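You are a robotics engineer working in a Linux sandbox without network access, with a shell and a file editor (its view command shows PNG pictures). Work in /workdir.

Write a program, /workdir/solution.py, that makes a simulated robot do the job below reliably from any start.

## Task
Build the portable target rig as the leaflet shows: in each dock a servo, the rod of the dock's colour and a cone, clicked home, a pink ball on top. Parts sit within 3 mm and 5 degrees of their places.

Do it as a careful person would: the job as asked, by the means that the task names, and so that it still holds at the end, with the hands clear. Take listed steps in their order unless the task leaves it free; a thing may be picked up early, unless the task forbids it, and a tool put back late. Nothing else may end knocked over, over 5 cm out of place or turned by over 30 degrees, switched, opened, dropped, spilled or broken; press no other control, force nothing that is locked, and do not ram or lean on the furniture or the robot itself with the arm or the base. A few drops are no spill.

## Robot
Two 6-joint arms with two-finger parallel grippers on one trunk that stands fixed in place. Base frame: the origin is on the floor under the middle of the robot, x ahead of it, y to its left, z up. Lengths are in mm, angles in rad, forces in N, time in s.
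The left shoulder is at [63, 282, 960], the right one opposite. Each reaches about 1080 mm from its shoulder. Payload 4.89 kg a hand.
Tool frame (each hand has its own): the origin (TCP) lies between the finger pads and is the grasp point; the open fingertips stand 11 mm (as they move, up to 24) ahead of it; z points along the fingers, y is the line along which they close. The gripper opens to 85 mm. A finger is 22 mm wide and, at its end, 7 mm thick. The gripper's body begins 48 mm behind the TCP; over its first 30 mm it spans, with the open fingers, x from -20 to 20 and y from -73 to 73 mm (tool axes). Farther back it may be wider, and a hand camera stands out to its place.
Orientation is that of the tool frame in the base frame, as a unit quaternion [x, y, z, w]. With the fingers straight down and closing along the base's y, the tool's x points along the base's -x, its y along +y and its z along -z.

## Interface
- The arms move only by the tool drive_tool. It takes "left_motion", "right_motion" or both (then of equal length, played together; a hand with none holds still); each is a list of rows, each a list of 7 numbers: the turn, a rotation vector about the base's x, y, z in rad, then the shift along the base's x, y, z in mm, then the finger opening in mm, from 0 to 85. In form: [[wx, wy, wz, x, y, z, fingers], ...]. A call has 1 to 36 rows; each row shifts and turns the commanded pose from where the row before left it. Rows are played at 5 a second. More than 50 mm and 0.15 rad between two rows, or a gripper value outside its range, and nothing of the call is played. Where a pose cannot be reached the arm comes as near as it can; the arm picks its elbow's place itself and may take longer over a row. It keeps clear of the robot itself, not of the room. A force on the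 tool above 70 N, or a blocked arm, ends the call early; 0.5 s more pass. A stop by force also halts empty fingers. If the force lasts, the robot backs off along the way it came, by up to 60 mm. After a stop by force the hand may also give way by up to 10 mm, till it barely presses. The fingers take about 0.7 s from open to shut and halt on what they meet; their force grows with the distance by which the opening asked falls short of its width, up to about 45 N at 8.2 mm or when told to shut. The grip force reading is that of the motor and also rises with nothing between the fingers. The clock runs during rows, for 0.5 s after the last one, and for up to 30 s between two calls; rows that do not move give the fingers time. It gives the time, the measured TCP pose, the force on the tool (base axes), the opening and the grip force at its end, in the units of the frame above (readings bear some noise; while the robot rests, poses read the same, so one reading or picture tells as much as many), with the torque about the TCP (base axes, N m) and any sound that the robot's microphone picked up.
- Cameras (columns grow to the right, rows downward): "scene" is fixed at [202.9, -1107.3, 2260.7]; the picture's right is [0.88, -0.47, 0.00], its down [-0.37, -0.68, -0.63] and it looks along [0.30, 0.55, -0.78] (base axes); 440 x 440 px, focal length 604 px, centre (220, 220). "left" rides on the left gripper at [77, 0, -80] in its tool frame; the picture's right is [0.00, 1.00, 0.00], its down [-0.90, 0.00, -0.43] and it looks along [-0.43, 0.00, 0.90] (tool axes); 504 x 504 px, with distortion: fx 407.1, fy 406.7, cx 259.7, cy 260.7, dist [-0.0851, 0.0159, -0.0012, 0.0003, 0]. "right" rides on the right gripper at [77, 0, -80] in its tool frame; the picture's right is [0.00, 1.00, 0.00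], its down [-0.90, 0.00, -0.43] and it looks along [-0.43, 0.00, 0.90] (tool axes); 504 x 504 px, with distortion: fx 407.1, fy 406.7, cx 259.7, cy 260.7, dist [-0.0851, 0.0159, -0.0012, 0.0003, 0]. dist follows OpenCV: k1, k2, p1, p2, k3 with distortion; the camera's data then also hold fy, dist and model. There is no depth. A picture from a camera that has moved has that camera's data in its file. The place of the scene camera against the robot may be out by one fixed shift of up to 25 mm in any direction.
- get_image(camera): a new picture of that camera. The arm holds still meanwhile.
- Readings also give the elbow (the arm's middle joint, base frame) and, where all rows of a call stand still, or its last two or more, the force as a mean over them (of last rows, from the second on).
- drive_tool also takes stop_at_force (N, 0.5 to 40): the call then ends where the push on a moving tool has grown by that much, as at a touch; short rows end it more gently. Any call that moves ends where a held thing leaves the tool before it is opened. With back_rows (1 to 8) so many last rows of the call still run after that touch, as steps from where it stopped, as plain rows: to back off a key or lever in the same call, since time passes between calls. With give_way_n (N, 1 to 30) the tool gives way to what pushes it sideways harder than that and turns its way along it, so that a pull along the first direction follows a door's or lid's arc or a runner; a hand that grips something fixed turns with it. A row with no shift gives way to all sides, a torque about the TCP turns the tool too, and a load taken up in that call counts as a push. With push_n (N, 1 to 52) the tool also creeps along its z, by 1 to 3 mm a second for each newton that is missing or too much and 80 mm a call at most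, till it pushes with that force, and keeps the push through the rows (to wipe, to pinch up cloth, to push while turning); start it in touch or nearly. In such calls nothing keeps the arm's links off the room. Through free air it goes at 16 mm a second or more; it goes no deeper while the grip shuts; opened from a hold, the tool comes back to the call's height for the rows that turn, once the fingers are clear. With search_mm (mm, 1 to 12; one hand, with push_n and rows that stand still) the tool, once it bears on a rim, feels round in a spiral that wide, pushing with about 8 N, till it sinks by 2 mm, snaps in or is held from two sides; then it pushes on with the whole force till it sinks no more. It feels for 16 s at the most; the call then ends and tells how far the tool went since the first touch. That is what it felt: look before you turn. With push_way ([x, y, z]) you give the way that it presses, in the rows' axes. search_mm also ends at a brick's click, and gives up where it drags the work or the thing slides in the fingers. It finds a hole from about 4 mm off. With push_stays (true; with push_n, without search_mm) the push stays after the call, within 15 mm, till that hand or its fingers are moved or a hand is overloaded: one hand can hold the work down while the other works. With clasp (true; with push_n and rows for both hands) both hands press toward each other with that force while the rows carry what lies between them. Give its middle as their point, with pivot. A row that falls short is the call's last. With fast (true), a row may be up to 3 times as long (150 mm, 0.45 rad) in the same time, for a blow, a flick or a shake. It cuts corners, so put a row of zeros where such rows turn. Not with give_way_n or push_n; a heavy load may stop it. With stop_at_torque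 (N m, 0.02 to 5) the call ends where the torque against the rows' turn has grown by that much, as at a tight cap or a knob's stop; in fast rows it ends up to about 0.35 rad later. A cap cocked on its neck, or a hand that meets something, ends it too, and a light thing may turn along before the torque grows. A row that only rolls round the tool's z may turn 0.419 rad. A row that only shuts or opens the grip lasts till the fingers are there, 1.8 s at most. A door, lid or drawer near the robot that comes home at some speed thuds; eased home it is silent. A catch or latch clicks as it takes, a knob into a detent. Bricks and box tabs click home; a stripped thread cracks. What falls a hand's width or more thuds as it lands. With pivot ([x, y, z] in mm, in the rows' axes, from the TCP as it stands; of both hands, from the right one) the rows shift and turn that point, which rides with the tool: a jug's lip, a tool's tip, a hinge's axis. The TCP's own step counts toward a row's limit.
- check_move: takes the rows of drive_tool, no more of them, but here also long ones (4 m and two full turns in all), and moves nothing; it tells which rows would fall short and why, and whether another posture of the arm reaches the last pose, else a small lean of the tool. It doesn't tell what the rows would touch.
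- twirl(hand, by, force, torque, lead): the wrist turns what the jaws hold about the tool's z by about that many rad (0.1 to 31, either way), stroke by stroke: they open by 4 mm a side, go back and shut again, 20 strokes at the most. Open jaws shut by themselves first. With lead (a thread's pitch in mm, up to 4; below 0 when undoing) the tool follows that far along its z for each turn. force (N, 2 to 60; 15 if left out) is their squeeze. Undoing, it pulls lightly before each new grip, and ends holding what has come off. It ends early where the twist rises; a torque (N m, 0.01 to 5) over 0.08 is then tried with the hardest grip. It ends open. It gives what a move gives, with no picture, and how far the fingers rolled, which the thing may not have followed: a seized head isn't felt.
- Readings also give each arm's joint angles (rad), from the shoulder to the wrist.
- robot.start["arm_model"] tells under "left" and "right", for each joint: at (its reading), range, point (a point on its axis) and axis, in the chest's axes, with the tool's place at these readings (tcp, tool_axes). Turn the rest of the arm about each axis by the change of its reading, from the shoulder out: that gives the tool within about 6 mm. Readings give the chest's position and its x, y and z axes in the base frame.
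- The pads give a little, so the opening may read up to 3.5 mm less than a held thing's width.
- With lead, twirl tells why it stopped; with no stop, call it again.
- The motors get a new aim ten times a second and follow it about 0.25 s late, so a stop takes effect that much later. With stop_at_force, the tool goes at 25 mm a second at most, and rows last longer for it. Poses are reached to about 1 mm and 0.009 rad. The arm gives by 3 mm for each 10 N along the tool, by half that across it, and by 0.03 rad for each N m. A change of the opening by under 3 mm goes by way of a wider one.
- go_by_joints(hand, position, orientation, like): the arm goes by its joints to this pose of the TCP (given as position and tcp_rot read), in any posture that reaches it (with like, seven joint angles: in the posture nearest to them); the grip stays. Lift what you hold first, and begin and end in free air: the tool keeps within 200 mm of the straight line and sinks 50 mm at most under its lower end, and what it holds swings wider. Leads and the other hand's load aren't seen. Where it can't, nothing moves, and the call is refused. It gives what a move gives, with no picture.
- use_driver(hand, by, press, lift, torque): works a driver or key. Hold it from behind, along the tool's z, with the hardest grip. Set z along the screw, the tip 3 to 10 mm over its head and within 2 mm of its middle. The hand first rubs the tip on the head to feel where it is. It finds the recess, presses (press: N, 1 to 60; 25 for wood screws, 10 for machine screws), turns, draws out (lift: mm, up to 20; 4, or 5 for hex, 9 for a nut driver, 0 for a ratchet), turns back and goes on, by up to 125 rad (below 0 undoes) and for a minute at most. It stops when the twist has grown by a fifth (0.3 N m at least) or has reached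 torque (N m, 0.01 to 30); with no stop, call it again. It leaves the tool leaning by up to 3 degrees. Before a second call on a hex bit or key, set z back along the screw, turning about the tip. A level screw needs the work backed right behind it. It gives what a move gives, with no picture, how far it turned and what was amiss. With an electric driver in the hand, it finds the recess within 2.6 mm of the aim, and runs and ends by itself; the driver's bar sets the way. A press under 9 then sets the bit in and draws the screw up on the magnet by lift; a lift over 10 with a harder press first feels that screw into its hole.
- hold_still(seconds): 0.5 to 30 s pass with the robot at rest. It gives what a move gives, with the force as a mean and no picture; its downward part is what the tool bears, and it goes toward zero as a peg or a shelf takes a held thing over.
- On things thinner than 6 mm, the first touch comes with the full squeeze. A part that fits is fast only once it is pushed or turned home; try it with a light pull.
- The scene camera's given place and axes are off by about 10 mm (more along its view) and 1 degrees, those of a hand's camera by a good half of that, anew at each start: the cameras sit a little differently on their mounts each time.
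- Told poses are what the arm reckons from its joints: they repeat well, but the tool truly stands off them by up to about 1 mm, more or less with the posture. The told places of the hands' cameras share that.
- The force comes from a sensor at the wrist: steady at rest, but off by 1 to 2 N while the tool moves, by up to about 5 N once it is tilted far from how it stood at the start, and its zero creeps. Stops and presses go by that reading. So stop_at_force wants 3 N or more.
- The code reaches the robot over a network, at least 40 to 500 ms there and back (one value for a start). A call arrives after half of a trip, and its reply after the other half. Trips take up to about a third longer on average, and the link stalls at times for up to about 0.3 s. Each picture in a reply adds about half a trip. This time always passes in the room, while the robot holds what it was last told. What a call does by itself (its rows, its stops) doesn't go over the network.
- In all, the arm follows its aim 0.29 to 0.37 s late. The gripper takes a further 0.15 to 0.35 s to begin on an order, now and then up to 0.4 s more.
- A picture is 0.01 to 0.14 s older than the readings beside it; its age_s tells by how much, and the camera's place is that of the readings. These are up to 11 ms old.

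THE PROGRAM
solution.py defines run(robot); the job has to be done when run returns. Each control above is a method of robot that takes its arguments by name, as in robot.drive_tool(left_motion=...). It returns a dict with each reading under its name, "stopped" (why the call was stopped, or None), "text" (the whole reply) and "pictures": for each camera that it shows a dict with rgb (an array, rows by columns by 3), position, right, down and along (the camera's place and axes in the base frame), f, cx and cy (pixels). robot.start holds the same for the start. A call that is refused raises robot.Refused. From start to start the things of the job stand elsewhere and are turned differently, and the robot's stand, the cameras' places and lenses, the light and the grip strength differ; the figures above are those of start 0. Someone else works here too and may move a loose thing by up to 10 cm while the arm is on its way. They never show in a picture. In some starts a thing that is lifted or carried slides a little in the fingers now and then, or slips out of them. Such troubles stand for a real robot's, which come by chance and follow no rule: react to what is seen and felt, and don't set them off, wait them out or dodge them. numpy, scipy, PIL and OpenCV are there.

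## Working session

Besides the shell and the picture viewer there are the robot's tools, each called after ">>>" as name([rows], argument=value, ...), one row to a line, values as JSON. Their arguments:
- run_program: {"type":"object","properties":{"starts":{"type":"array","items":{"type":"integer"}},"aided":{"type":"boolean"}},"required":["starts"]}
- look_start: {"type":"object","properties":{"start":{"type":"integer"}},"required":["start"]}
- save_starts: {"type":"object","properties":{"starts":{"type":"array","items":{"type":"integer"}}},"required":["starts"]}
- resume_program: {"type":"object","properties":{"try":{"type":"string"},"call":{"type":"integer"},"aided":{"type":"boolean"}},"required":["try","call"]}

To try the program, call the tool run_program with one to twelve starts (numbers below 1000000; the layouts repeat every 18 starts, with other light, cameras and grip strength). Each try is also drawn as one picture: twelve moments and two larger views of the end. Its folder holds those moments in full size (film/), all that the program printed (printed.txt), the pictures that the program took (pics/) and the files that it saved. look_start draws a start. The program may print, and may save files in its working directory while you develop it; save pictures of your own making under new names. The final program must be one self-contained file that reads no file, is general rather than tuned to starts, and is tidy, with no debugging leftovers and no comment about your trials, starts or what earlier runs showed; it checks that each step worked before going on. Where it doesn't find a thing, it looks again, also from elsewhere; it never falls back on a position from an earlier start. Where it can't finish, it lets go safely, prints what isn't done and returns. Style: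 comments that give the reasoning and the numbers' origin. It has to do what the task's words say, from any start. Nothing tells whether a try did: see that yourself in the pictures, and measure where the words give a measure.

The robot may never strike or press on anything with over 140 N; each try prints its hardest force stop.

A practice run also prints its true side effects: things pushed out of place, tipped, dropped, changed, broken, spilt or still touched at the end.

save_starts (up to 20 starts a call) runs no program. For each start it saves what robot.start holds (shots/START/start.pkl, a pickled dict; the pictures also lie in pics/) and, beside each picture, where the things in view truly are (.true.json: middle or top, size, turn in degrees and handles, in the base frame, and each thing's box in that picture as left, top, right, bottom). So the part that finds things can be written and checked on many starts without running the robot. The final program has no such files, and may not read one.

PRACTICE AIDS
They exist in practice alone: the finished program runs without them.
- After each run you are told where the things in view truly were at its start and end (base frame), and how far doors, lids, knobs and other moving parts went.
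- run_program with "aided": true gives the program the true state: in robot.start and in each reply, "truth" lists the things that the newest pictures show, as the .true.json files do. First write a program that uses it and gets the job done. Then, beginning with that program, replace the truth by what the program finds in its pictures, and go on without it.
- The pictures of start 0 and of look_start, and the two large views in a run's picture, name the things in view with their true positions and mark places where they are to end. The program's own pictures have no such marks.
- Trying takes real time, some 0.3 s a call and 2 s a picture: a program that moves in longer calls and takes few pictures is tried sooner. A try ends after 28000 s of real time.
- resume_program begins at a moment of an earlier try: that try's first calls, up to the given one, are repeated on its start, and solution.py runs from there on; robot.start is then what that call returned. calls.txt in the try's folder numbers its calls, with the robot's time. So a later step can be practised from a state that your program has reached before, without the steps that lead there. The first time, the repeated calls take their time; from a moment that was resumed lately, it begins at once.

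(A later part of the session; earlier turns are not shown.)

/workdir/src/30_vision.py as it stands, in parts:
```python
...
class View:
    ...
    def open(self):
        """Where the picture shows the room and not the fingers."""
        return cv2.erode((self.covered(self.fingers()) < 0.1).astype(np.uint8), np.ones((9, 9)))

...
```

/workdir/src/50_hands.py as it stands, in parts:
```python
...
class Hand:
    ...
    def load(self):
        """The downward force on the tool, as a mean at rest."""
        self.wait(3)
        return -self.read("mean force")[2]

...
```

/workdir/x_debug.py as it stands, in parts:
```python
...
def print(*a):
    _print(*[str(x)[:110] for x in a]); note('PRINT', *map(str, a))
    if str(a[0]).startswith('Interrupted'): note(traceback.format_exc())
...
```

View /workdir/runs/033_start84/film.png

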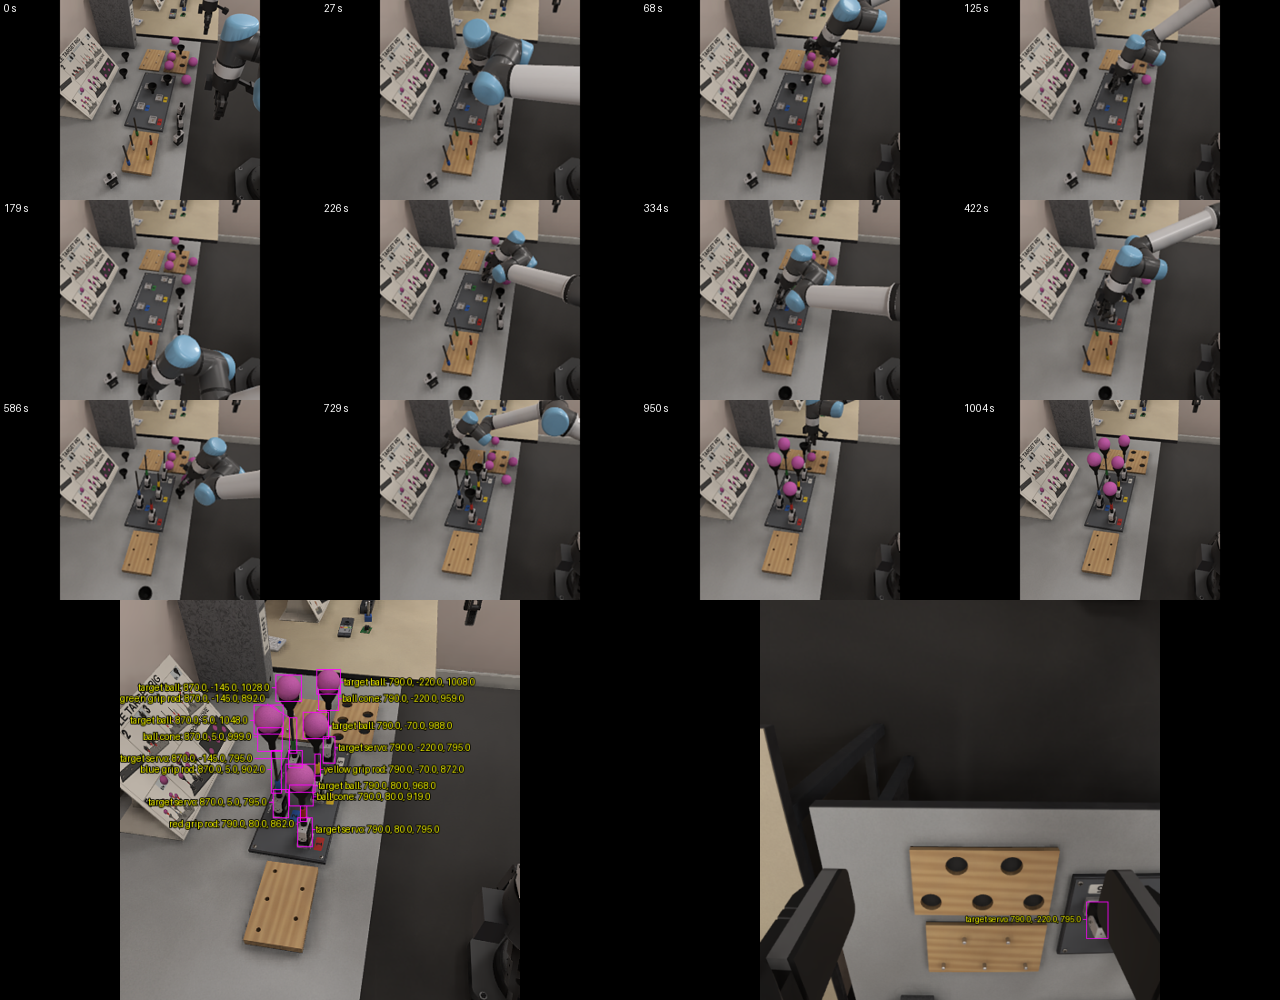

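>>> run_program(starts=[90,91,92,93,94,95], aided=false)

```text
start 90: the program ran to its end; ended at 827 s after 383 calls; force stops 0; side effects: none; picture: runs/034_start90/film.png
truly, at the start (base frame, mm): target ball middle [1002.0, -189.0, 769.0], turned -57.0 degrees; target ball middle [979.0, 19.0, 769.0], turned 96.0 degrees; target ball middle [717.0, -556.0, 769.0], turned -177.0 degrees; target ball middle [661.0, -289.0, 769.0], turned -20.0 degrees; target ball middle [642.0, -398.0, 769.0], turned -156.0 degrees; target servo middle [1092.0, 350.0, 782.0], turned -132.0 degrees; red grip rod middle [801.0, 276.0, 787.0], turned -82.0 degrees; ball cone middle [893.0, -193.0, 779.0], turned -9.0 degrees; target servo middle [657.0, 21.0, 782.0], turned -57.0 degrees; blue grip rod middle [855.0, 390.0, 827.0], turned -82.0 degrees; ball cone middle [912.0, -268.0, 779.0], turned 81.0 degrees; target servo middle [673.0, 158.0, 782.0], turned -136.0 degrees; yellow grip rod middle [791.0, 345.0, 797.0], turned -82.0 degrees; ball cone middle [1049.0, -338.0, 769.0], turned 43.0 degrees; target servo middle [712.0, 320.0, 782.0], turned 147.0 degrees; green grip rod middle [875.0, 252.0, 817.0], turned -82.0 degrees
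truly, at the end (base frame, mm): target ball middle [790.0, -170.0, 1008.0], turned -86.0 degrees; target ball middle [790.0, 130.0, 968.0], turned 91.0 degrees; target ball middle [870.0, 55.0, 1048.0], turned -110.0 degrees; target ball middle [870.0, -95.0, 1028.0], turned -5.0 degrees; target ball middle [790.0, -20.0, 988.0], turned -126.0 degrees; target servo middle [790.0, 130.0, 795.0], turned -90.0 degrees; red grip rod middle [790.0, 130.0, 862.0], turned -98.0 degrees; ball cone middle [790.0, -170.0, 959.0], turned -10.0 degrees; target servo middle [790.0, -170.0, 795.0], turned -90.0 degrees; blue grip rod middle [870.0, 55.0, 902.0], turned -110.0 degrees; ball cone middle [870.0, -95.0, 979.0], turned 126.0 degrees; target servo middle [790.0, -20.0, 795.0], turned -90.0 degrees; yellow grip rod middle [790.0, -20.0, 872.0], turned -105.0 degrees; ball cone middle [790.0, -20.0, 939.0], turned 56.0 degrees; target servo middle [870.0, -95.0, 795.0], turned 90.0 degrees; green grip rod middle [870.0, -95.0, 892.0], turned -113.0 degrees
The rig is built.

start 91: the program ran to its end; ended at 1756 s after 756 calls; force stops 0; side effects: rt cone4 on the floor; picture: runs/034_start91/film.png
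truly, at the start (base frame, mm): target ball middle [971.0, -193.0, 769.0], turned 88.0 degrees; target ball middle [671.0, -135.0, 769.0], turned 175.0 degrees; target ball middle [781.0, -568.0, 769.0], turned -60.0 degrees; target ball middle [656.0, -233.0, 769.0], turned 126.0 degrees; target ball middle [612.0, -414.0, 769.0], turned 93.0 degrees; target servo middle [719.0, 475.0, 782.0], turned -89.0 degrees; red grip rod middle [843.0, 268.0, 787.0], turned -84.0 degrees; ball cone middle [974.0, 44.0, 769.0], turned -165.0 degrees; target servo middle [705.0, 395.0, 782.0], turned 156.0 degrees; blue grip rod middle [901.0, 380.0, 827.0], turned -84.0 degrees; ball cone middle [829.0, -150.0, 779.0], turned -56.0 degrees; target servo middle [834.0, 509.0, 782.0], turned -175.0 degrees; yellow grip rod middle [835.0, 338.0, 797.0], turned -84.0 degrees; ball cone middle [839.0, -242.0, 759.0], turned -83.0 degrees; target servo middle [974.0, 474.0, 782.0], turned -179.0 degrees; green grip rod middle [916.0, 241.0, 817.0], turned -84.0 degrees
truly, at the end (base frame, mm): target ball middle [870.0, -95.0, 1028.0], turned 88.0 degrees; target ball middle [790.0, 130.0, 968.0], turned -170.0 degrees; target ball middle [781.0, -568.0, 769.0], turned -60.0 degrees; target ball middle [870.0, 55.0, 1048.0], turned 141.0 degrees; target ball middle [790.0, -20.0, 988.0], turned 124.0 degrees; target servo middle [870.0, -95.0, 795.0], turned -90.0 degrees; red grip rod middle [790.0, 130.0, 862.0], turned -98.0 degrees; ball cone middle [870.0, 55.0, 999.0], turned -104.0 degrees; target servo middle [790.0, -170.0, 795.0], turned 90.0 degrees; blue grip rod middle [870.0, 55.0, 902.0], turned -100.0 degrees; ball cone middle [790.0, 130.0, 919.0], turned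 14.0 degrees; target servo middle [790.0, -20.0, 795.0], turned 90.0 degrees; yellow grip rod middle [790.0, -20.0, 872.0], turned -94.0 degrees; ball cone middle [870.0, -95.0, 979.0], turned -99.0 degrees; target servo middle [790.0, 130.0, 795.0], turned 90.0 degrees; green grip rod middle [870.0, -95.0, 892.0], turned -109.0 degrees
the cone has slipped from the fingers; looking again
the fingers did not get the cone; looking again
the servo has slid in the fingers; looking again
Not done: the cone in the white dock, the ball in the white dock.

start 92: the program ran to its end; ended at 830 s after 364 calls; force stops 0; side effects: none; picture: runs/034_start92/film.png
truly, at the start (base frame, mm): target ball middle [1061.0, -321.0, 769.0], turned 79.0 degrees; target ball middle [684.0, -608.0, 769.0], turned 23.0 degrees; target ball middle [880.0, -608.0, 769.0], turned -138.0 degrees; target ball middle [638.0, -343.0, 769.0], turned -30.0 degrees; target ball middle [653.0, -486.0, 769.0], turned 36.0 degrees; target servo middle [693.0, 333.0, 782.0], turned -4.0 degrees; red grip rod middle [801.0, 271.0, 787.0], turned -91.0 degrees; ball cone middle [876.0, -32.0, 779.0], turned 35.0 degrees; target servo middle [721.0, 217.0, 782.0], turned 26.0 degrees; blue grip rod middle [873.0, 375.0, 827.0], turned -91.0 degrees; ball cone middle [674.0, -220.0, 769.0], turned -44.0 degrees; target servo middle [692.0, 388.0, 782.0], turned -15.0 degrees; yellow grip rod middle [802.0, 341.0, 797.0], turned -91.0 degrees; ball cone middle [1019.0, -474.0, 769.0], turned -170.0 degrees; target servo middle [662.0, -31.0, 782.0], turned -168.0 degrees; green grip rod middle [871.0, 235.0, 817.0], turned -91.0 degrees
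truly, at the end (base frame, mm): target ball middle [790.0, -220.0, 1008.0], turned 82.0 degrees; target ball middle [870.0, 5.0, 1048.0], turned 69.0 degrees; target ball middle [790.0, -70.0, 988.0], turned -108.0 degrees; target ball middle [790.0, 80.0, 968.0], turned -15.0 degrees; target ball middle [870.0, -145.0, 1028.0], turned 51.0 degrees; target servo middle [870.0, -145.0, 795.0], turned -90.0 degrees; red grip rod middle [790.0, 80.0, 862.0], turned -105.0 degrees; ball cone middle [790.0, 80.0, 919.0], turned 52.0 degrees; target servo middle [790.0, -220.0, 795.0], turned -89.0 degrees; blue grip rod middle [870.0, 5.0, 902.0], turned -109.0 degrees; ball cone middle [790.0, -70.0, 939.0], turned -29.0 degrees; target servo middle [870.0, 5.0, 795.0], turned -90.0 degrees; yellow grip rod middle [790.0, -70.0, 872.0], turned -118.0 degrees; ball cone middle [870.0, -145.0, 979.0], turned -124.0 degrees; target servo middle [790.0, -70.0, 795.0], turned -90.0 degrees; green grip rod middle [870.0, -145.0, 892.0], turned -113.0 degrees
The rig is built.

start 93: the program ran to its end; ended at 962 s after 375 calls; force stops 0; side effects: none; picture: runs/034_start93/film.png
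truly, at the start (base frame, mm): target ball middle [1022.0, -71.0, 769.0], turned -178.0 degrees; target ball middle [973.0, 54.0, 769.0], turned -25.0 degrees; target ball middle [782.0, -467.0, 769.0], turned -173.0 degrees; target ball middle [683.0, -35.0, 769.0], turned 94.0 degrees; target ball middle [621.0, -223.0, 769.0], turned 79.0 degrees; target servo middle [994.0, 334.0, 782.0], turned -81.0 degrees; red grip rod middle [835.0, 395.0, 787.0], turned -91.0 degrees; ball cone middle [793.0, -265.0, 771.0], turned -170.0 degrees; target servo middle [735.0, 337.0, 782.0], turned 120.0 degrees; blue grip rod middle [907.0, 499.0, 827.0], turned -91.0 degrees; ball cone middle [811.0, -41.0, 779.0], turned -3.0 degrees; target servo middle [1005.0, 478.0, 782.0], turned 173.0 degrees; yellow grip rod middle [836.0, 465.0, 797.0], turned -91.0 degrees; ball cone middle [981.0, -483.0, 769.0], turned 146.0 degrees; target servo middle [701.0, 487.0, 782.0], turned -37.0 degrees; green grip rod middle [905.0, 359.0, 817.0], turned -91.0 degrees
truly, at the end (base frame, mm): target ball middle [790.0, -70.0, 1008.0], turned 159.0 degrees; target ball middle [790.0, 80.0, 988.0], turned -29.0 degrees; target ball middle [870.0, 5.0, 1028.0], turned -142.0 degrees; target ball middle [790.0, 230.0, 968.0], turned 123.0 degrees; target ball middle [870.0, 155.0, 1048.0], turned 109.0 degrees; target servo middle [870.0, 155.0, 795.0], turned -90.0 degrees; red grip rod middle [790.0, 230.0, 862.0], turned -106.0 degrees; ball cone middle [870.0, 155.0, 999.0], turned -138.0 degrees; target servo middle [790.0, -70.0, 795.0], turned 90.0 degrees; blue grip rod middle [870.0, 155.0, 902.0], turned -121.0 degrees; ball cone middle [790.0, 230.0, 919.0], turned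 27.0 degrees; target servo middle [790.0, 230.0, 795.0], turned 90.0 degrees; yellow grip rod middle [790.0, 80.0, 872.0], turned -124.0 degrees; ball cone middle [870.0, 5.0, 979.0], turned 177.0 degrees; target servo middle [790.0, 80.0, 795.0], turned -90.0 degrees; green grip rod middle [870.0, 5.0, 892.0], turned -110.0 degrees
The rig is built.

start 94: the program ran to its end; ended at 930 s after 365 calls; force stops 0; side effects: none; picture: runs/034_start94/film.png
truly, at the start (base frame, mm): target ball middle [787.0, -134.0, 775.0], turned -77.0 degrees; target ball middle [783.0, -270.0, 775.0], turned -90.0 degrees; target ball middle [645.0, -306.0, 769.0], turned -107.0 degrees; target ball middle [679.0, 56.0, 769.0], turned -176.0 degrees; target ball middle [611.0, -198.0, 769.0], turned -95.0 degrees; target servo middle [714.0, 423.0, 782.0], turned 145.0 degrees; red grip rod middle [796.0, 385.0, 787.0], turned -97.0 degrees; ball cone middle [988.0, -65.0, 769.0], turned -169.0 degrees; target servo middle [975.0, 405.0, 782.0], turned 9.0 degrees; blue grip rod middle [877.0, 481.0, 827.0], turned -97.0 degrees; ball cone middle [849.0, -437.0, 769.0], turned 49.0 degrees; target servo middle [969.0, 235.0, 782.0], turned -88.0 degrees; yellow grip rod middle [804.0, 455.0, 797.0], turned -97.0 degrees; ball cone middle [770.0, -434.0, 769.0], turned -22.0 degrees; target servo middle [715.0, 353.0, 782.0], turned 141.0 degrees; green grip rod middle [861.0, 342.0, 817.0], turned -97.0 degrees
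truly, at the end (base frame, mm): target ball middle [790.0, 80.0, 988.0], turned 0.0 degrees; target ball middle [790.0, -70.0, 1008.0], turned -75.0 degrees; target ball middle [870.0, 5.0, 1028.0], turned -92.0 degrees; target ball middle [870.0, 155.0, 1048.0], turned -176.0 degrees; target ball middle [790.0, 230.0, 968.0], turned -41.0 degrees; target servo middle [790.0, 80.0, 795.0], turned 90.0 degrees; red grip rod middle [790.0, 230.0, 862.0], turned -109.0 degrees; ball cone middle [870.0, 5.0, 979.0], turned 178.0 degrees; target servo middle [790.0, 230.0, 795.0], turned 90.0 degrees; blue grip rod middle [870.0, 155.0, 902.0], turned -124.0 degrees; ball cone middle [870.0, 155.0, 999.0], turned 93.0 degrees; target servo middle [790.0, -70.0, 795.0], turned -90.0 degrees; yellow grip rod middle [790.0, 80.0, 872.0], turned -128.0 degrees; ball cone middle [790.0, 230.0, 919.0], turned 23.0 degrees; target servo middle [870.0, 155.0, 795.0], turned 90.0 degrees; green grip rod middle [870.0, 5.0, 892.0], turned -119.0 degrees
The rig is built.

start 95: the program ran to its end; ended at 973 s after 445 calls; force stops 0; side effects: none; picture: runs/034_start95/film.png
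truly, at the start (base frame, mm): target ball middle [920.0, -455.0, 769.0], turned 43.0 degrees; target ball middle [739.0, -264.0, 775.0], turned -89.0 degrees; target ball middle [730.0, -462.0, 769.0], turned 150.0 degrees; target ball middle [663.0, -221.0, 775.0], turned -89.0 degrees; target ball middle [689.0, -16.0, 769.0], turned 89.0 degrees; target servo middle [1030.0, 515.0, 782.0], turned -10.0 degrees; red grip rod middle [814.0, 381.0, 787.0], turned -59.0 degrees; ball cone middle [993.0, -115.0, 769.0], turned 161.0 degrees; target servo middle [706.0, 212.0, 782.0], turned -147.0 degrees; blue grip rod middle [820.0, 507.0, 827.0], turned -59.0 degrees; ball cone middle [917.0, -314.0, 779.0], turned 176.0 degrees; target servo middle [996.0, 234.0, 782.0], turned 153.0 degrees; yellow grip rod middle [778.0, 441.0, 797.0], turned -59.0 degrees; ball cone middle [953.0, 62.0, 757.0], turned 32.0 degrees; target servo middle [1034.0, 403.0, 782.0], turned -143.0 degrees; green grip rod middle [892.0, 387.0, 817.0], turned -59.0 degrees
truly, at the end (base frame, mm): target ball middle [870.0, 5.0, 1028.0], turned 74.0 degrees; target ball middle [790.0, -70.0, 1008.0], turned -74.0 degrees; target ball middle [790.0, 80.0, 988.0], turned -165.0 degrees; target ball middle [870.0, 155.0, 1048.0], turned -60.0 degrees; target ball middle [790.0, 230.0, 968.0], turned 119.0 degrees; target servo middle [790.0, 80.0, 795.0], turned -90.0 degrees; red grip rod middle [790.0, 230.0, 862.0], turned -61.0 degrees; ball cone middle [790.0, 80.0, 939.0], turned 176.0 degrees; target servo middle [790.0, 230.0, 795.0], turned 90.0 degrees; blue grip rod middle [870.0, 155.0, 902.0], turned -86.0 degrees; ball cone middle [870.0, 155.0, 999.0], turned -151.0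 degrees; target servo middle [870.0, 155.0, 795.0], turned -90.0 degrees; yellow grip rod middle [790.0, 80.0, 872.0], turned -93.0 degrees; ball cone middle [870.0, 5.0, 979.0], turned 14.0 degrees; target servo middle [870.0, 5.0, 795.0], turned 90.0 degrees; green grip rod middle [870.0, 5.0, 892.0], turned -73.0 degrees
the servo has slid in the fingers; looking again
the servo has slid in the fingers; looking again
the servo has slid in the fingers; looking again
The rig is built.
```

```bash
cd /workdir; sed -n 1,5p runs/034_start91/calls.txt | cut -c1-260; grep -n "left the tool" runs/034_start91/calls.txt | cut -c1-300; wc -l runs/034_start91/calls.txt; ls runs/034_start91/pics | head -80 | tr '\n' ' '; cat takes.py
```

```text
1 2.8 s drive_tool
2 6.1 s drive_tool
3 6.3 s get_image
4 8.7 s drive_tool
5 8.9 s get_image
756 runs/034_start91/calls.txt
000_left.json 000_left.png 000_right.json 000_right.png 000_scene.json 000_scene.png 004_left.json 004_left.png 006_left.json 006_left.png 009_left.json 009_left.png 011_left.json 011_left.png 014_left.json 014_left.png 017_left.json 017_left.png 019_left.json 019_left.png 022_left.json 022_left.png 024_left.json 024_left.png 027_left.json 027_left.png 029_left.json 029_left.png 033_right.json 033_right.png 036_right.json 036_right.png 038_right.json 038_right.png 041_right.json 041_right.png 043_right.json 043_right.png 046_right.json 046_right.png 048_right.json 048_right.png 051_right.json 051_right.png 053_right.json 053_right.png 056_right.json 056_right.png 058_right.json 058_right.png 064_left.json 064_left.png 070_left.json 070_left.png 073_left.json 073_left.png 078_left.json 078_left.png 080_left.json 080_left.png 082_left.json 082_left.png 085_left.json 085_left.png 087_left.json 087_left.png 090_left.json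 090_left.png 092_left.json 092_left.png 094_left.json 094_left.png 096_left.json 096_left.png 099_left.json 099_left.png 101_left.json 101_left.png 104_left.json 104_left.png import json,glob,sys
import numpy as np
# list low pictures (takes) of a plain run, flag those followed by a look-round
L=[]
for f in sorted(glob.glob(f'/workdir/runs/{sys.argv[1]}/pics/*.json')):
    if 'scene' in f: continue
    d=json.load(open(f)); p=np.array(d['position']);r=np.array(d['right']);dn=np.array(d['down']);a=np.array(d['along'])
    x=-0.9025*dn-0.4307*a; z=-0.4307*dn+0.9025*a; t=p-76.7*x+79.7*z
    L.append((f.split('/')[-1][:-5],t,z,r))
for i,(n,t,z,r) in enumerate(L[:-4]):
    k=[int(m[0].split('_')[0]) for m in L[i:i+5]]
    if int(n.split('_')[0])>60 and k[1]-k[0]>3 and max(np.diff(k[1:]))<=3: print(L[i-1][0],n,t.round(0),(t+70*z).round(0),z.round(2),r.round(2))
```

View /workdir/runs/034_start91/film.png

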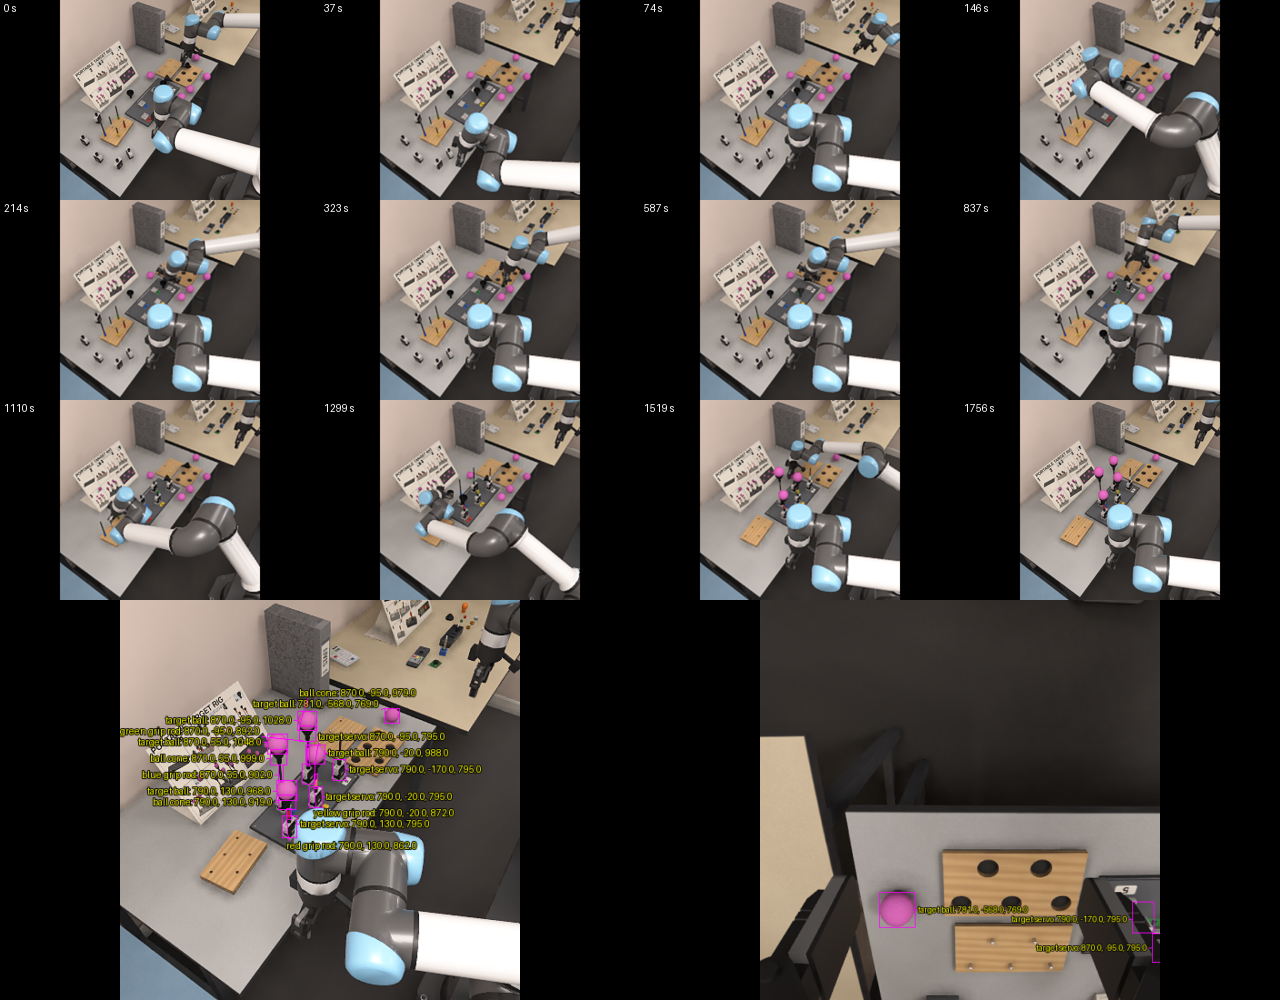

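```bash
cd /workdir; cat > t.py <<'E'
import json,glob,sys
import numpy as np
calls={int(l.split()[0]):l.split()[1] for l in open('runs/034_start91/calls.txt')}
for f in sorted(glob.glob('/workdir/runs/034_start91/pics/*.json'))[24:70]:
    if 'scene' in f: continue
    d=json.load(open(f)); p=np.array(d['position']);r=np.array(d['right']);dn=np.array(d['down']);a=np.array(d['along'])
    x=-0.9025*dn-0.4307*a; z=-0.4307*dn+0.9025*a; t=p-76.7*x+79.7*z
    n=f.split('/')[-1][:-5]
    print(n,calls.get(int(n.split('_')[0])+1),t.round(0),z.round(2),r.round(2))
E
python3 t.py; cat mont.py
```

```text
058_right 135.0 [ 554. -345. 1002.] [ 0.27  0.07 -0.96] [-0.26  0.97  0.  ]
064_left 143.1 [799. -53. 873.] [ 0.35 -0.2  -0.91] [ 0.49  0.87 -0.  ]
070_left 158.0 [825. -67. 844.] [ 0.35 -0.2  -0.91] [ 0.49  0.87 -0.  ]
073_left 163.0 [736. 199. 844.] [ 0.41 -0.05 -0.91] [ 0.11  0.99 -0.  ]
078_left 170.6 [ 701.  304. 1013.] [ 0.04 -0.11 -0.99] [0.94 0.33 0.  ]
080_left 176.6 [596. 231. 996.] [ 0.24 -0.06 -0.97] [ 0.23  0.97 -0.  ]
082_left 180.4 [ 645.  137. 1013.] [ 0.1   0.06 -0.99] [-0.55  0.83 -0.  ]
085_left 185.7 [ 716.  198. 1037.] [-0.24 -0.02 -0.97] [-0.06  1.   -0.  ]
087_left 188.5 [ 696.  226. 1033.] [-0.11  0.07 -0.99] [ 0.56  0.83 -0.  ]
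090_left 191.5 [ 704.  684. 1122.] [-0.01 -0.   -1.  ] [ 0.  1. -0.]
092_left 196.0 [ 703.  464. 1122.] [-0.01  0.   -1.  ] [-0.01  1.    0.  ]
094_left 198.6 [ 703.  245. 1122.] [-0.01  0.   -1.  ] [0. 1. 0.]
096_left 201.2 [ 703.   25. 1121.] [-0.01 -0.   -1.  ] [-0.  1. -0.]
099_left 204.0 [ 726.   50. 1012.] [ 0.36  0.29 -0.89] [ 0.93 -0.15  0.33]
101_left 207.6 [ 754.  111. 1012.] [ 0.01 -0.46 -0.89] [-0.71  0.62 -0.33]
104_left 217.4 [689. 104. 988.] [ 0.19 -0.09 -0.98] [ 0.42  0.91 -0.  ]
106_left 219.8 [ 840.  235. 1042.] [-0.01  0.   -1.  ] [0. 1. 0.]
108_left 222.6 [ 839.  515. 1043.] [-0.01  0.   -1.  ] [0. 1. 0.]
110_left 225.4 [ 577.  482. 1002.] [ 0.26  0.12 -0.96] [-0.43  0.9  -0.  ]
113_left 228.4 [ 557.  379. 1003.] [ 0.27 -0.08 -0.96] [ 0.26  0.97 -0.  ]
116_right 263.2 [ 703. -616. 1121.] [-0.01 -0.   -1.  ] [-0.  1. -0.]
118_right 265.8 [ 704. -395. 1123.] [-0.01  0.   -1.  ] [-0.  1.  0.]
120_right 268.4 [ 704. -175. 1123.] [-0.01 -0.   -1.  ] [-0.  1. -0.]
123_right 275.6 [ 704.   44. 1121.] [-0.01 -0.   -1.  ] [-0.  1. -0.]
125_right 281.8 [ 755.  -82. 1012.] [ 0.01  0.46 -0.89] [0.71 0.62 0.33]
128_right 286.0 [ 725.  -22. 1012.] [ 0.36 -0.3  -0.89] [-0.93 -0.15 -0.33]
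130_right 288.6 [689. -76. 988.] [ 0.2   0.09 -0.98] [-0.42  0.91  0.  ]
132_right 291.4 [ 840. -166. 1043.] [-0.01 -0.01 -1.  ] [-0.    1.   -0.01]
134_right 294.2 [ 840. -446. 1042.] [-0.01 -0.   -1.  ] [-0.  1. -0.]
137_right 299.0 [ 578. -413. 1002.] [ 0.26 -0.12 -0.96] [0.42 0.91 0.  ]
139_right 301.7 [ 557. -310. 1003.] [ 0.27  0.07 -0.96] [-0.26  0.97 -0.01]
143_left 306.9 [ 659.  679. 1122.] [-0.01 -0.   -1.  ] [-0.  1. -0.]
145_left 309.5 [ 660.  458. 1122.] [-0.01 -0.   -1.  ] [-0.  1. -0.]
147_left 313.2 [ 660.  238. 1121.] [-0.01 -0.01 -1.  ] [ 0.    1.   -0.01]
149_left 319.4 [ 660.   19. 1121.] [-0.01  0.   -1.  ] [-0.01  1.    0.  ]
152_left 325.4 [ 683.   43. 1012.] [ 0.36  0.29 -0.89] [ 0.93 -0.15  0.33]
154_left 328.1 [ 711.  105. 1012.] [ 0.01 -0.46 -0.89] [-0.72  0.62 -0.33]
156_left 330.9 [645.  99. 989.] [ 0.19 -0.09 -0.98] [ 0.42  0.91 -0.  ]
158_left 333.8 [ 796.  228. 1042.] [-0.01 -0.   -1.  ] [-0.01  1.   -0.  ]
161_left 367.8 [ 796.  509. 1042.] [-0.01 -0.   -1.  ] [ 0.  1. -0.]
163_left 373.1 [ 534.  476. 1001.] [ 0.25  0.12 -0.96] [-0.42  0.91  0.  ]
165_left 379.4 [ 514.  372. 1003.] [ 0.27 -0.07 -0.96] [ 0.26  0.97 -0.  ]
168_right 388.6 [ 660. -622. 1122.] [-0. -0. -1.] [-0.  1. -0.]
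170_right 393.8 [ 661. -402. 1122.] [-0.01 -0.   -1.  ] [-0.  1. -0.]
173_right 396.7 [ 660. -182. 1122.] [-0.01 -0.   -1.  ] [-0.  1. -0.]
175_right 399.9 [ 660.   38. 1122.] [-0.01  0.   -1.  ] [-0.  1.  0.]
import sys, cv2, numpy as np
# usage: mont.py out cols scale rot files...
out,cols,sc,rot=sys.argv[1],int(sys.argv[2]),float(sys.argv[3]),int(sys.argv[4])
ims=[]
for f in sys.argv[5:]:
    im=cv2.imread(f)
    if rot: im=im[::-1,::-1]
    im=cv2.resize(im,(int(504*sc),int(504*sc)),interpolation=cv2.INTER_CUBIC if sc>1 else cv2.INTER_AREA).copy()
    cv2.putText(im,f.split('/')[-1][:-4],(3,14),0,0.5,(0,255,255),1)
    ims.append(im)
while len(ims)%cols: ims.append(ims[0]*0)
cv2.imwrite(out,np.vstack([np.hstack(ims[i:i+cols]) for i in range(0,len(ims),cols)]))
```

```bash
cd /workdir; P=runs/034_start91/pics; python3 mont.py v/s91.png 3 0.8 1 $P/064_left.png $P/070_left.png $P/073_left.png $P/078_left.png $P/080_left.png $P/082_left.png; sed -n 64,80p runs/034_start91/calls.txt
```

```text
64 142.9 s drive_tool
65 143.1 s get_image
66 145.5 s drive_tool
67 145.7 s get_image
68 148.3 s drive_tool
69 148.5 s get_image
70 157.8 s drive_tool
71 158.0 s get_image
72 160.4 s drive_tool
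73 160.6 s get_image
74 163.0 s drive_tool
75 163.2 s get_image
76 165.6 s drive_tool
77 165.8 s get_image
78 170.3 s drive_tool
79 170.6 s get_image
80 176.4 s drive_tool
```

View /workdir/v/s91.png

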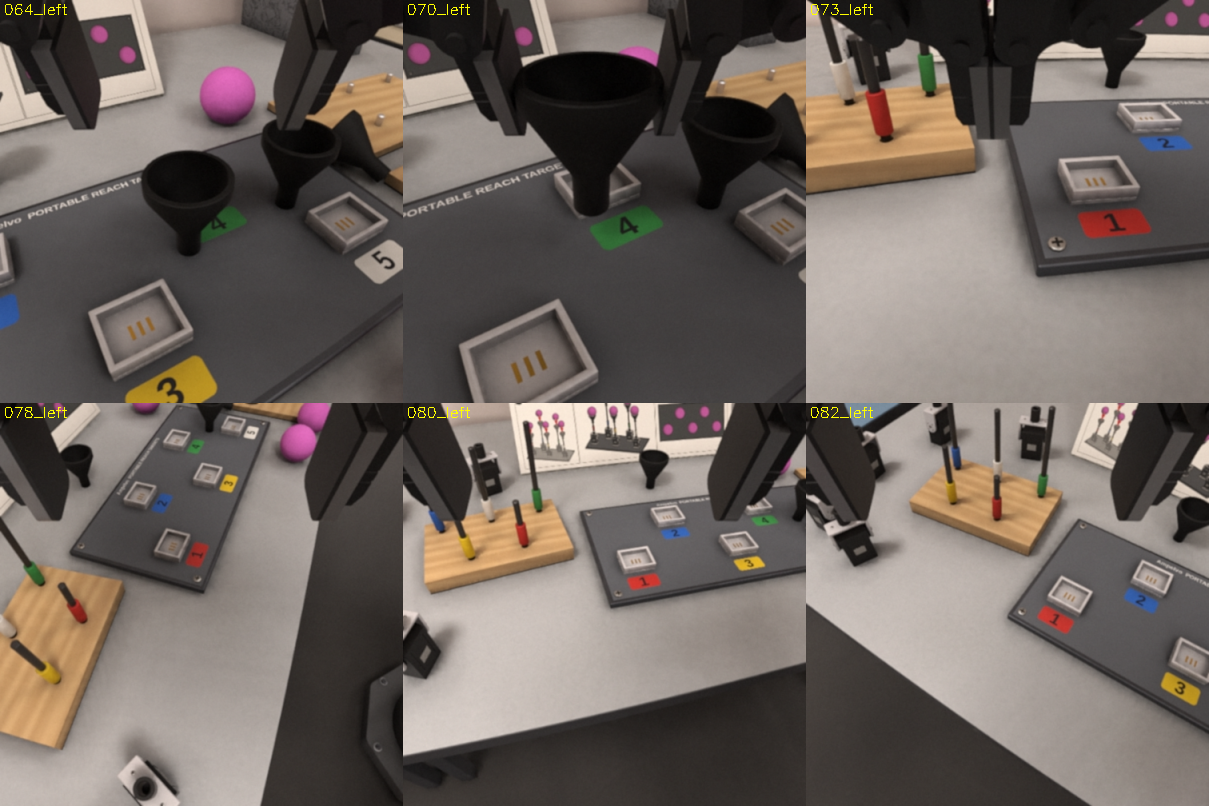

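```bash
cd /workdir; for d in runs/033_start8? runs/034_start9?; do cmp solution.py $d/solution.py || echo differs $d; done; grep -nE "open\(|pickle|truth|DEBUG|note\(|start [0-9]" solution.py; for r in 033_start85 033_start89; do echo == $r; python3 takes.py $r; done
```

```text
470:    def open(self):
== 033_start85
251_left 253_left [786.  32. 945.] [814.  25. 881.] [ 0.39 -0.1  -0.91] [0.26 0.97 0.  ]
419_right 423_right [ 773. -269. 1090.] [ 788. -269. 1022.] [ 0.21 -0.   -0.98] [ 0.  1. -0.]
== 033_start89
289_left 295_right [657.  24. 864.] [682.  38. 799.] [ 0.35  0.2  -0.91] [-0.5   0.87 -0.  ]
442_right 446_right [ 790. -171. 1088.] [ 789. -171. 1018.] [-0.  0. -1.] [-0.26  0.97  0.  ]
```

```bash
cd /workdir; cat > t.py <<'E'
import json,glob,sys
import numpy as np
for f in sorted(glob.glob('/workdir/runs/033_start85/pics/*.json')):
    n=f.split('/')[-1][:-5]
    if 'scene' in f or not 245<int(n.split('_')[0])<300: continue
    d=json.load(open(f)); p=np.array(d['position']);dn=np.array(d['down']);a=np.array(d['along'])
    x=-0.9025*dn-0.4307*a; z=-0.4307*dn+0.9025*a; t=p-76.7*x+79.7*z
    print(n,t.round(0))
E
python3 t.py; A=runs/033_start85/pics; B=runs/033_start89/pics; ls $B | grep png | awk -F_ '$1>293 && $1<312' | tr '\n' ' '; python3 mont.py v/moved.png 3 0.7 1 $B/295_right.png $(ls $B/*.png | awk -F/ '{split($NF,a,"_"); if (a[1]>295 && a[1]<304) print}' | head -2) $A/253_left.png $(ls $A/*.png | awk -F/ '{split($NF,a,"_"); if (a[1]>253 && a[1]<270) print}' | head -5)
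```

```text
251_left [832. 251. 868.]
253_left [786.  32. 945.]
258_left [760.  39. 966.]
261_left [750. 144. 863.]
264_left [ 750.  243. 1014.]
266_left [642. 178. 996.]
268_left [ 685.   81. 1013.]
270_left [ 760.  136. 1036.]
272_left [ 742.  167. 1033.]
276_left [702. 369. 864.]
281_left [729. 375. 835.]
283_left [788.  32. 986.]
287_left [ 761.   38. 1013.]
293_right [ 829. -556.  873.]
298_right [ 857. -563.  845.]
295_right.png 299_left.png 301_left.png 303_left.png 305_left.png 307_left.png 
```

View /workdir/v/moved.png

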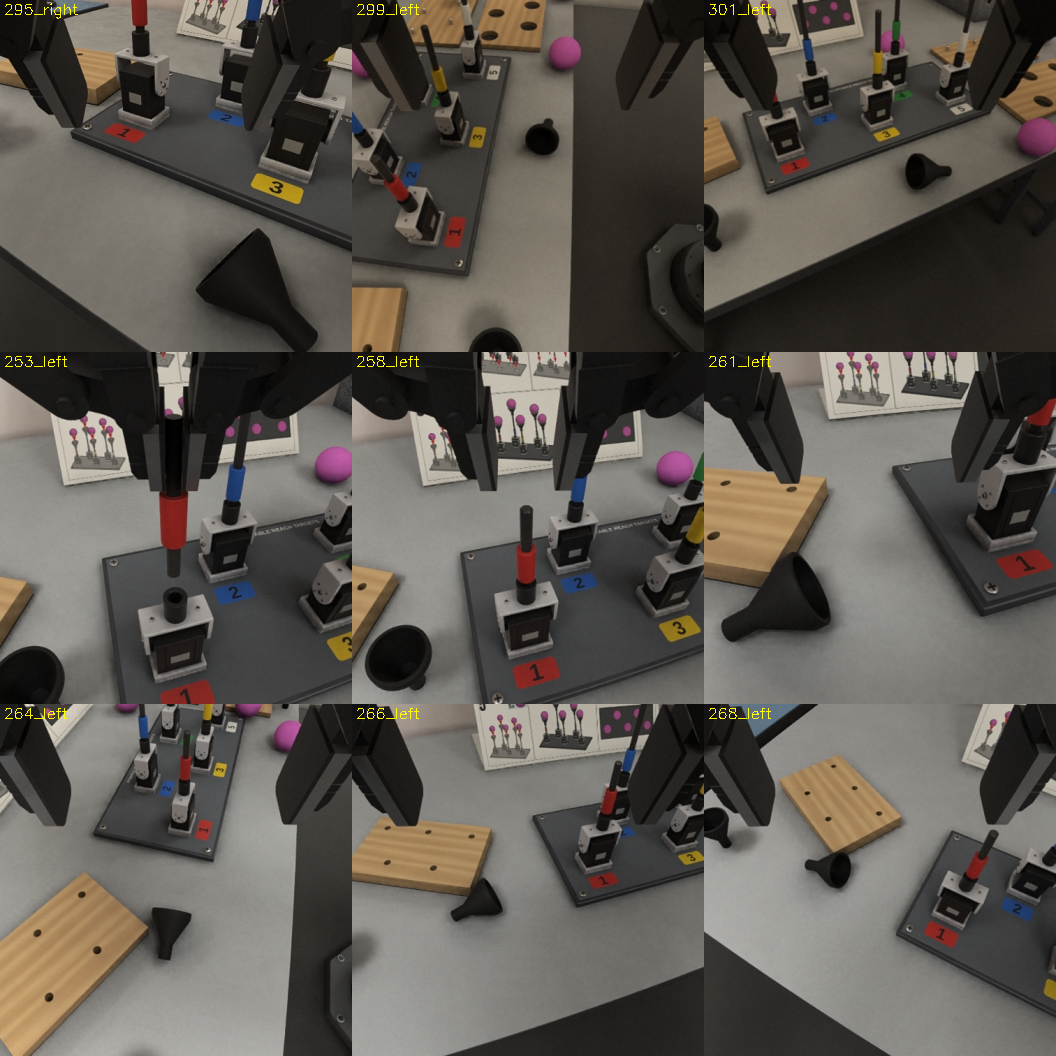

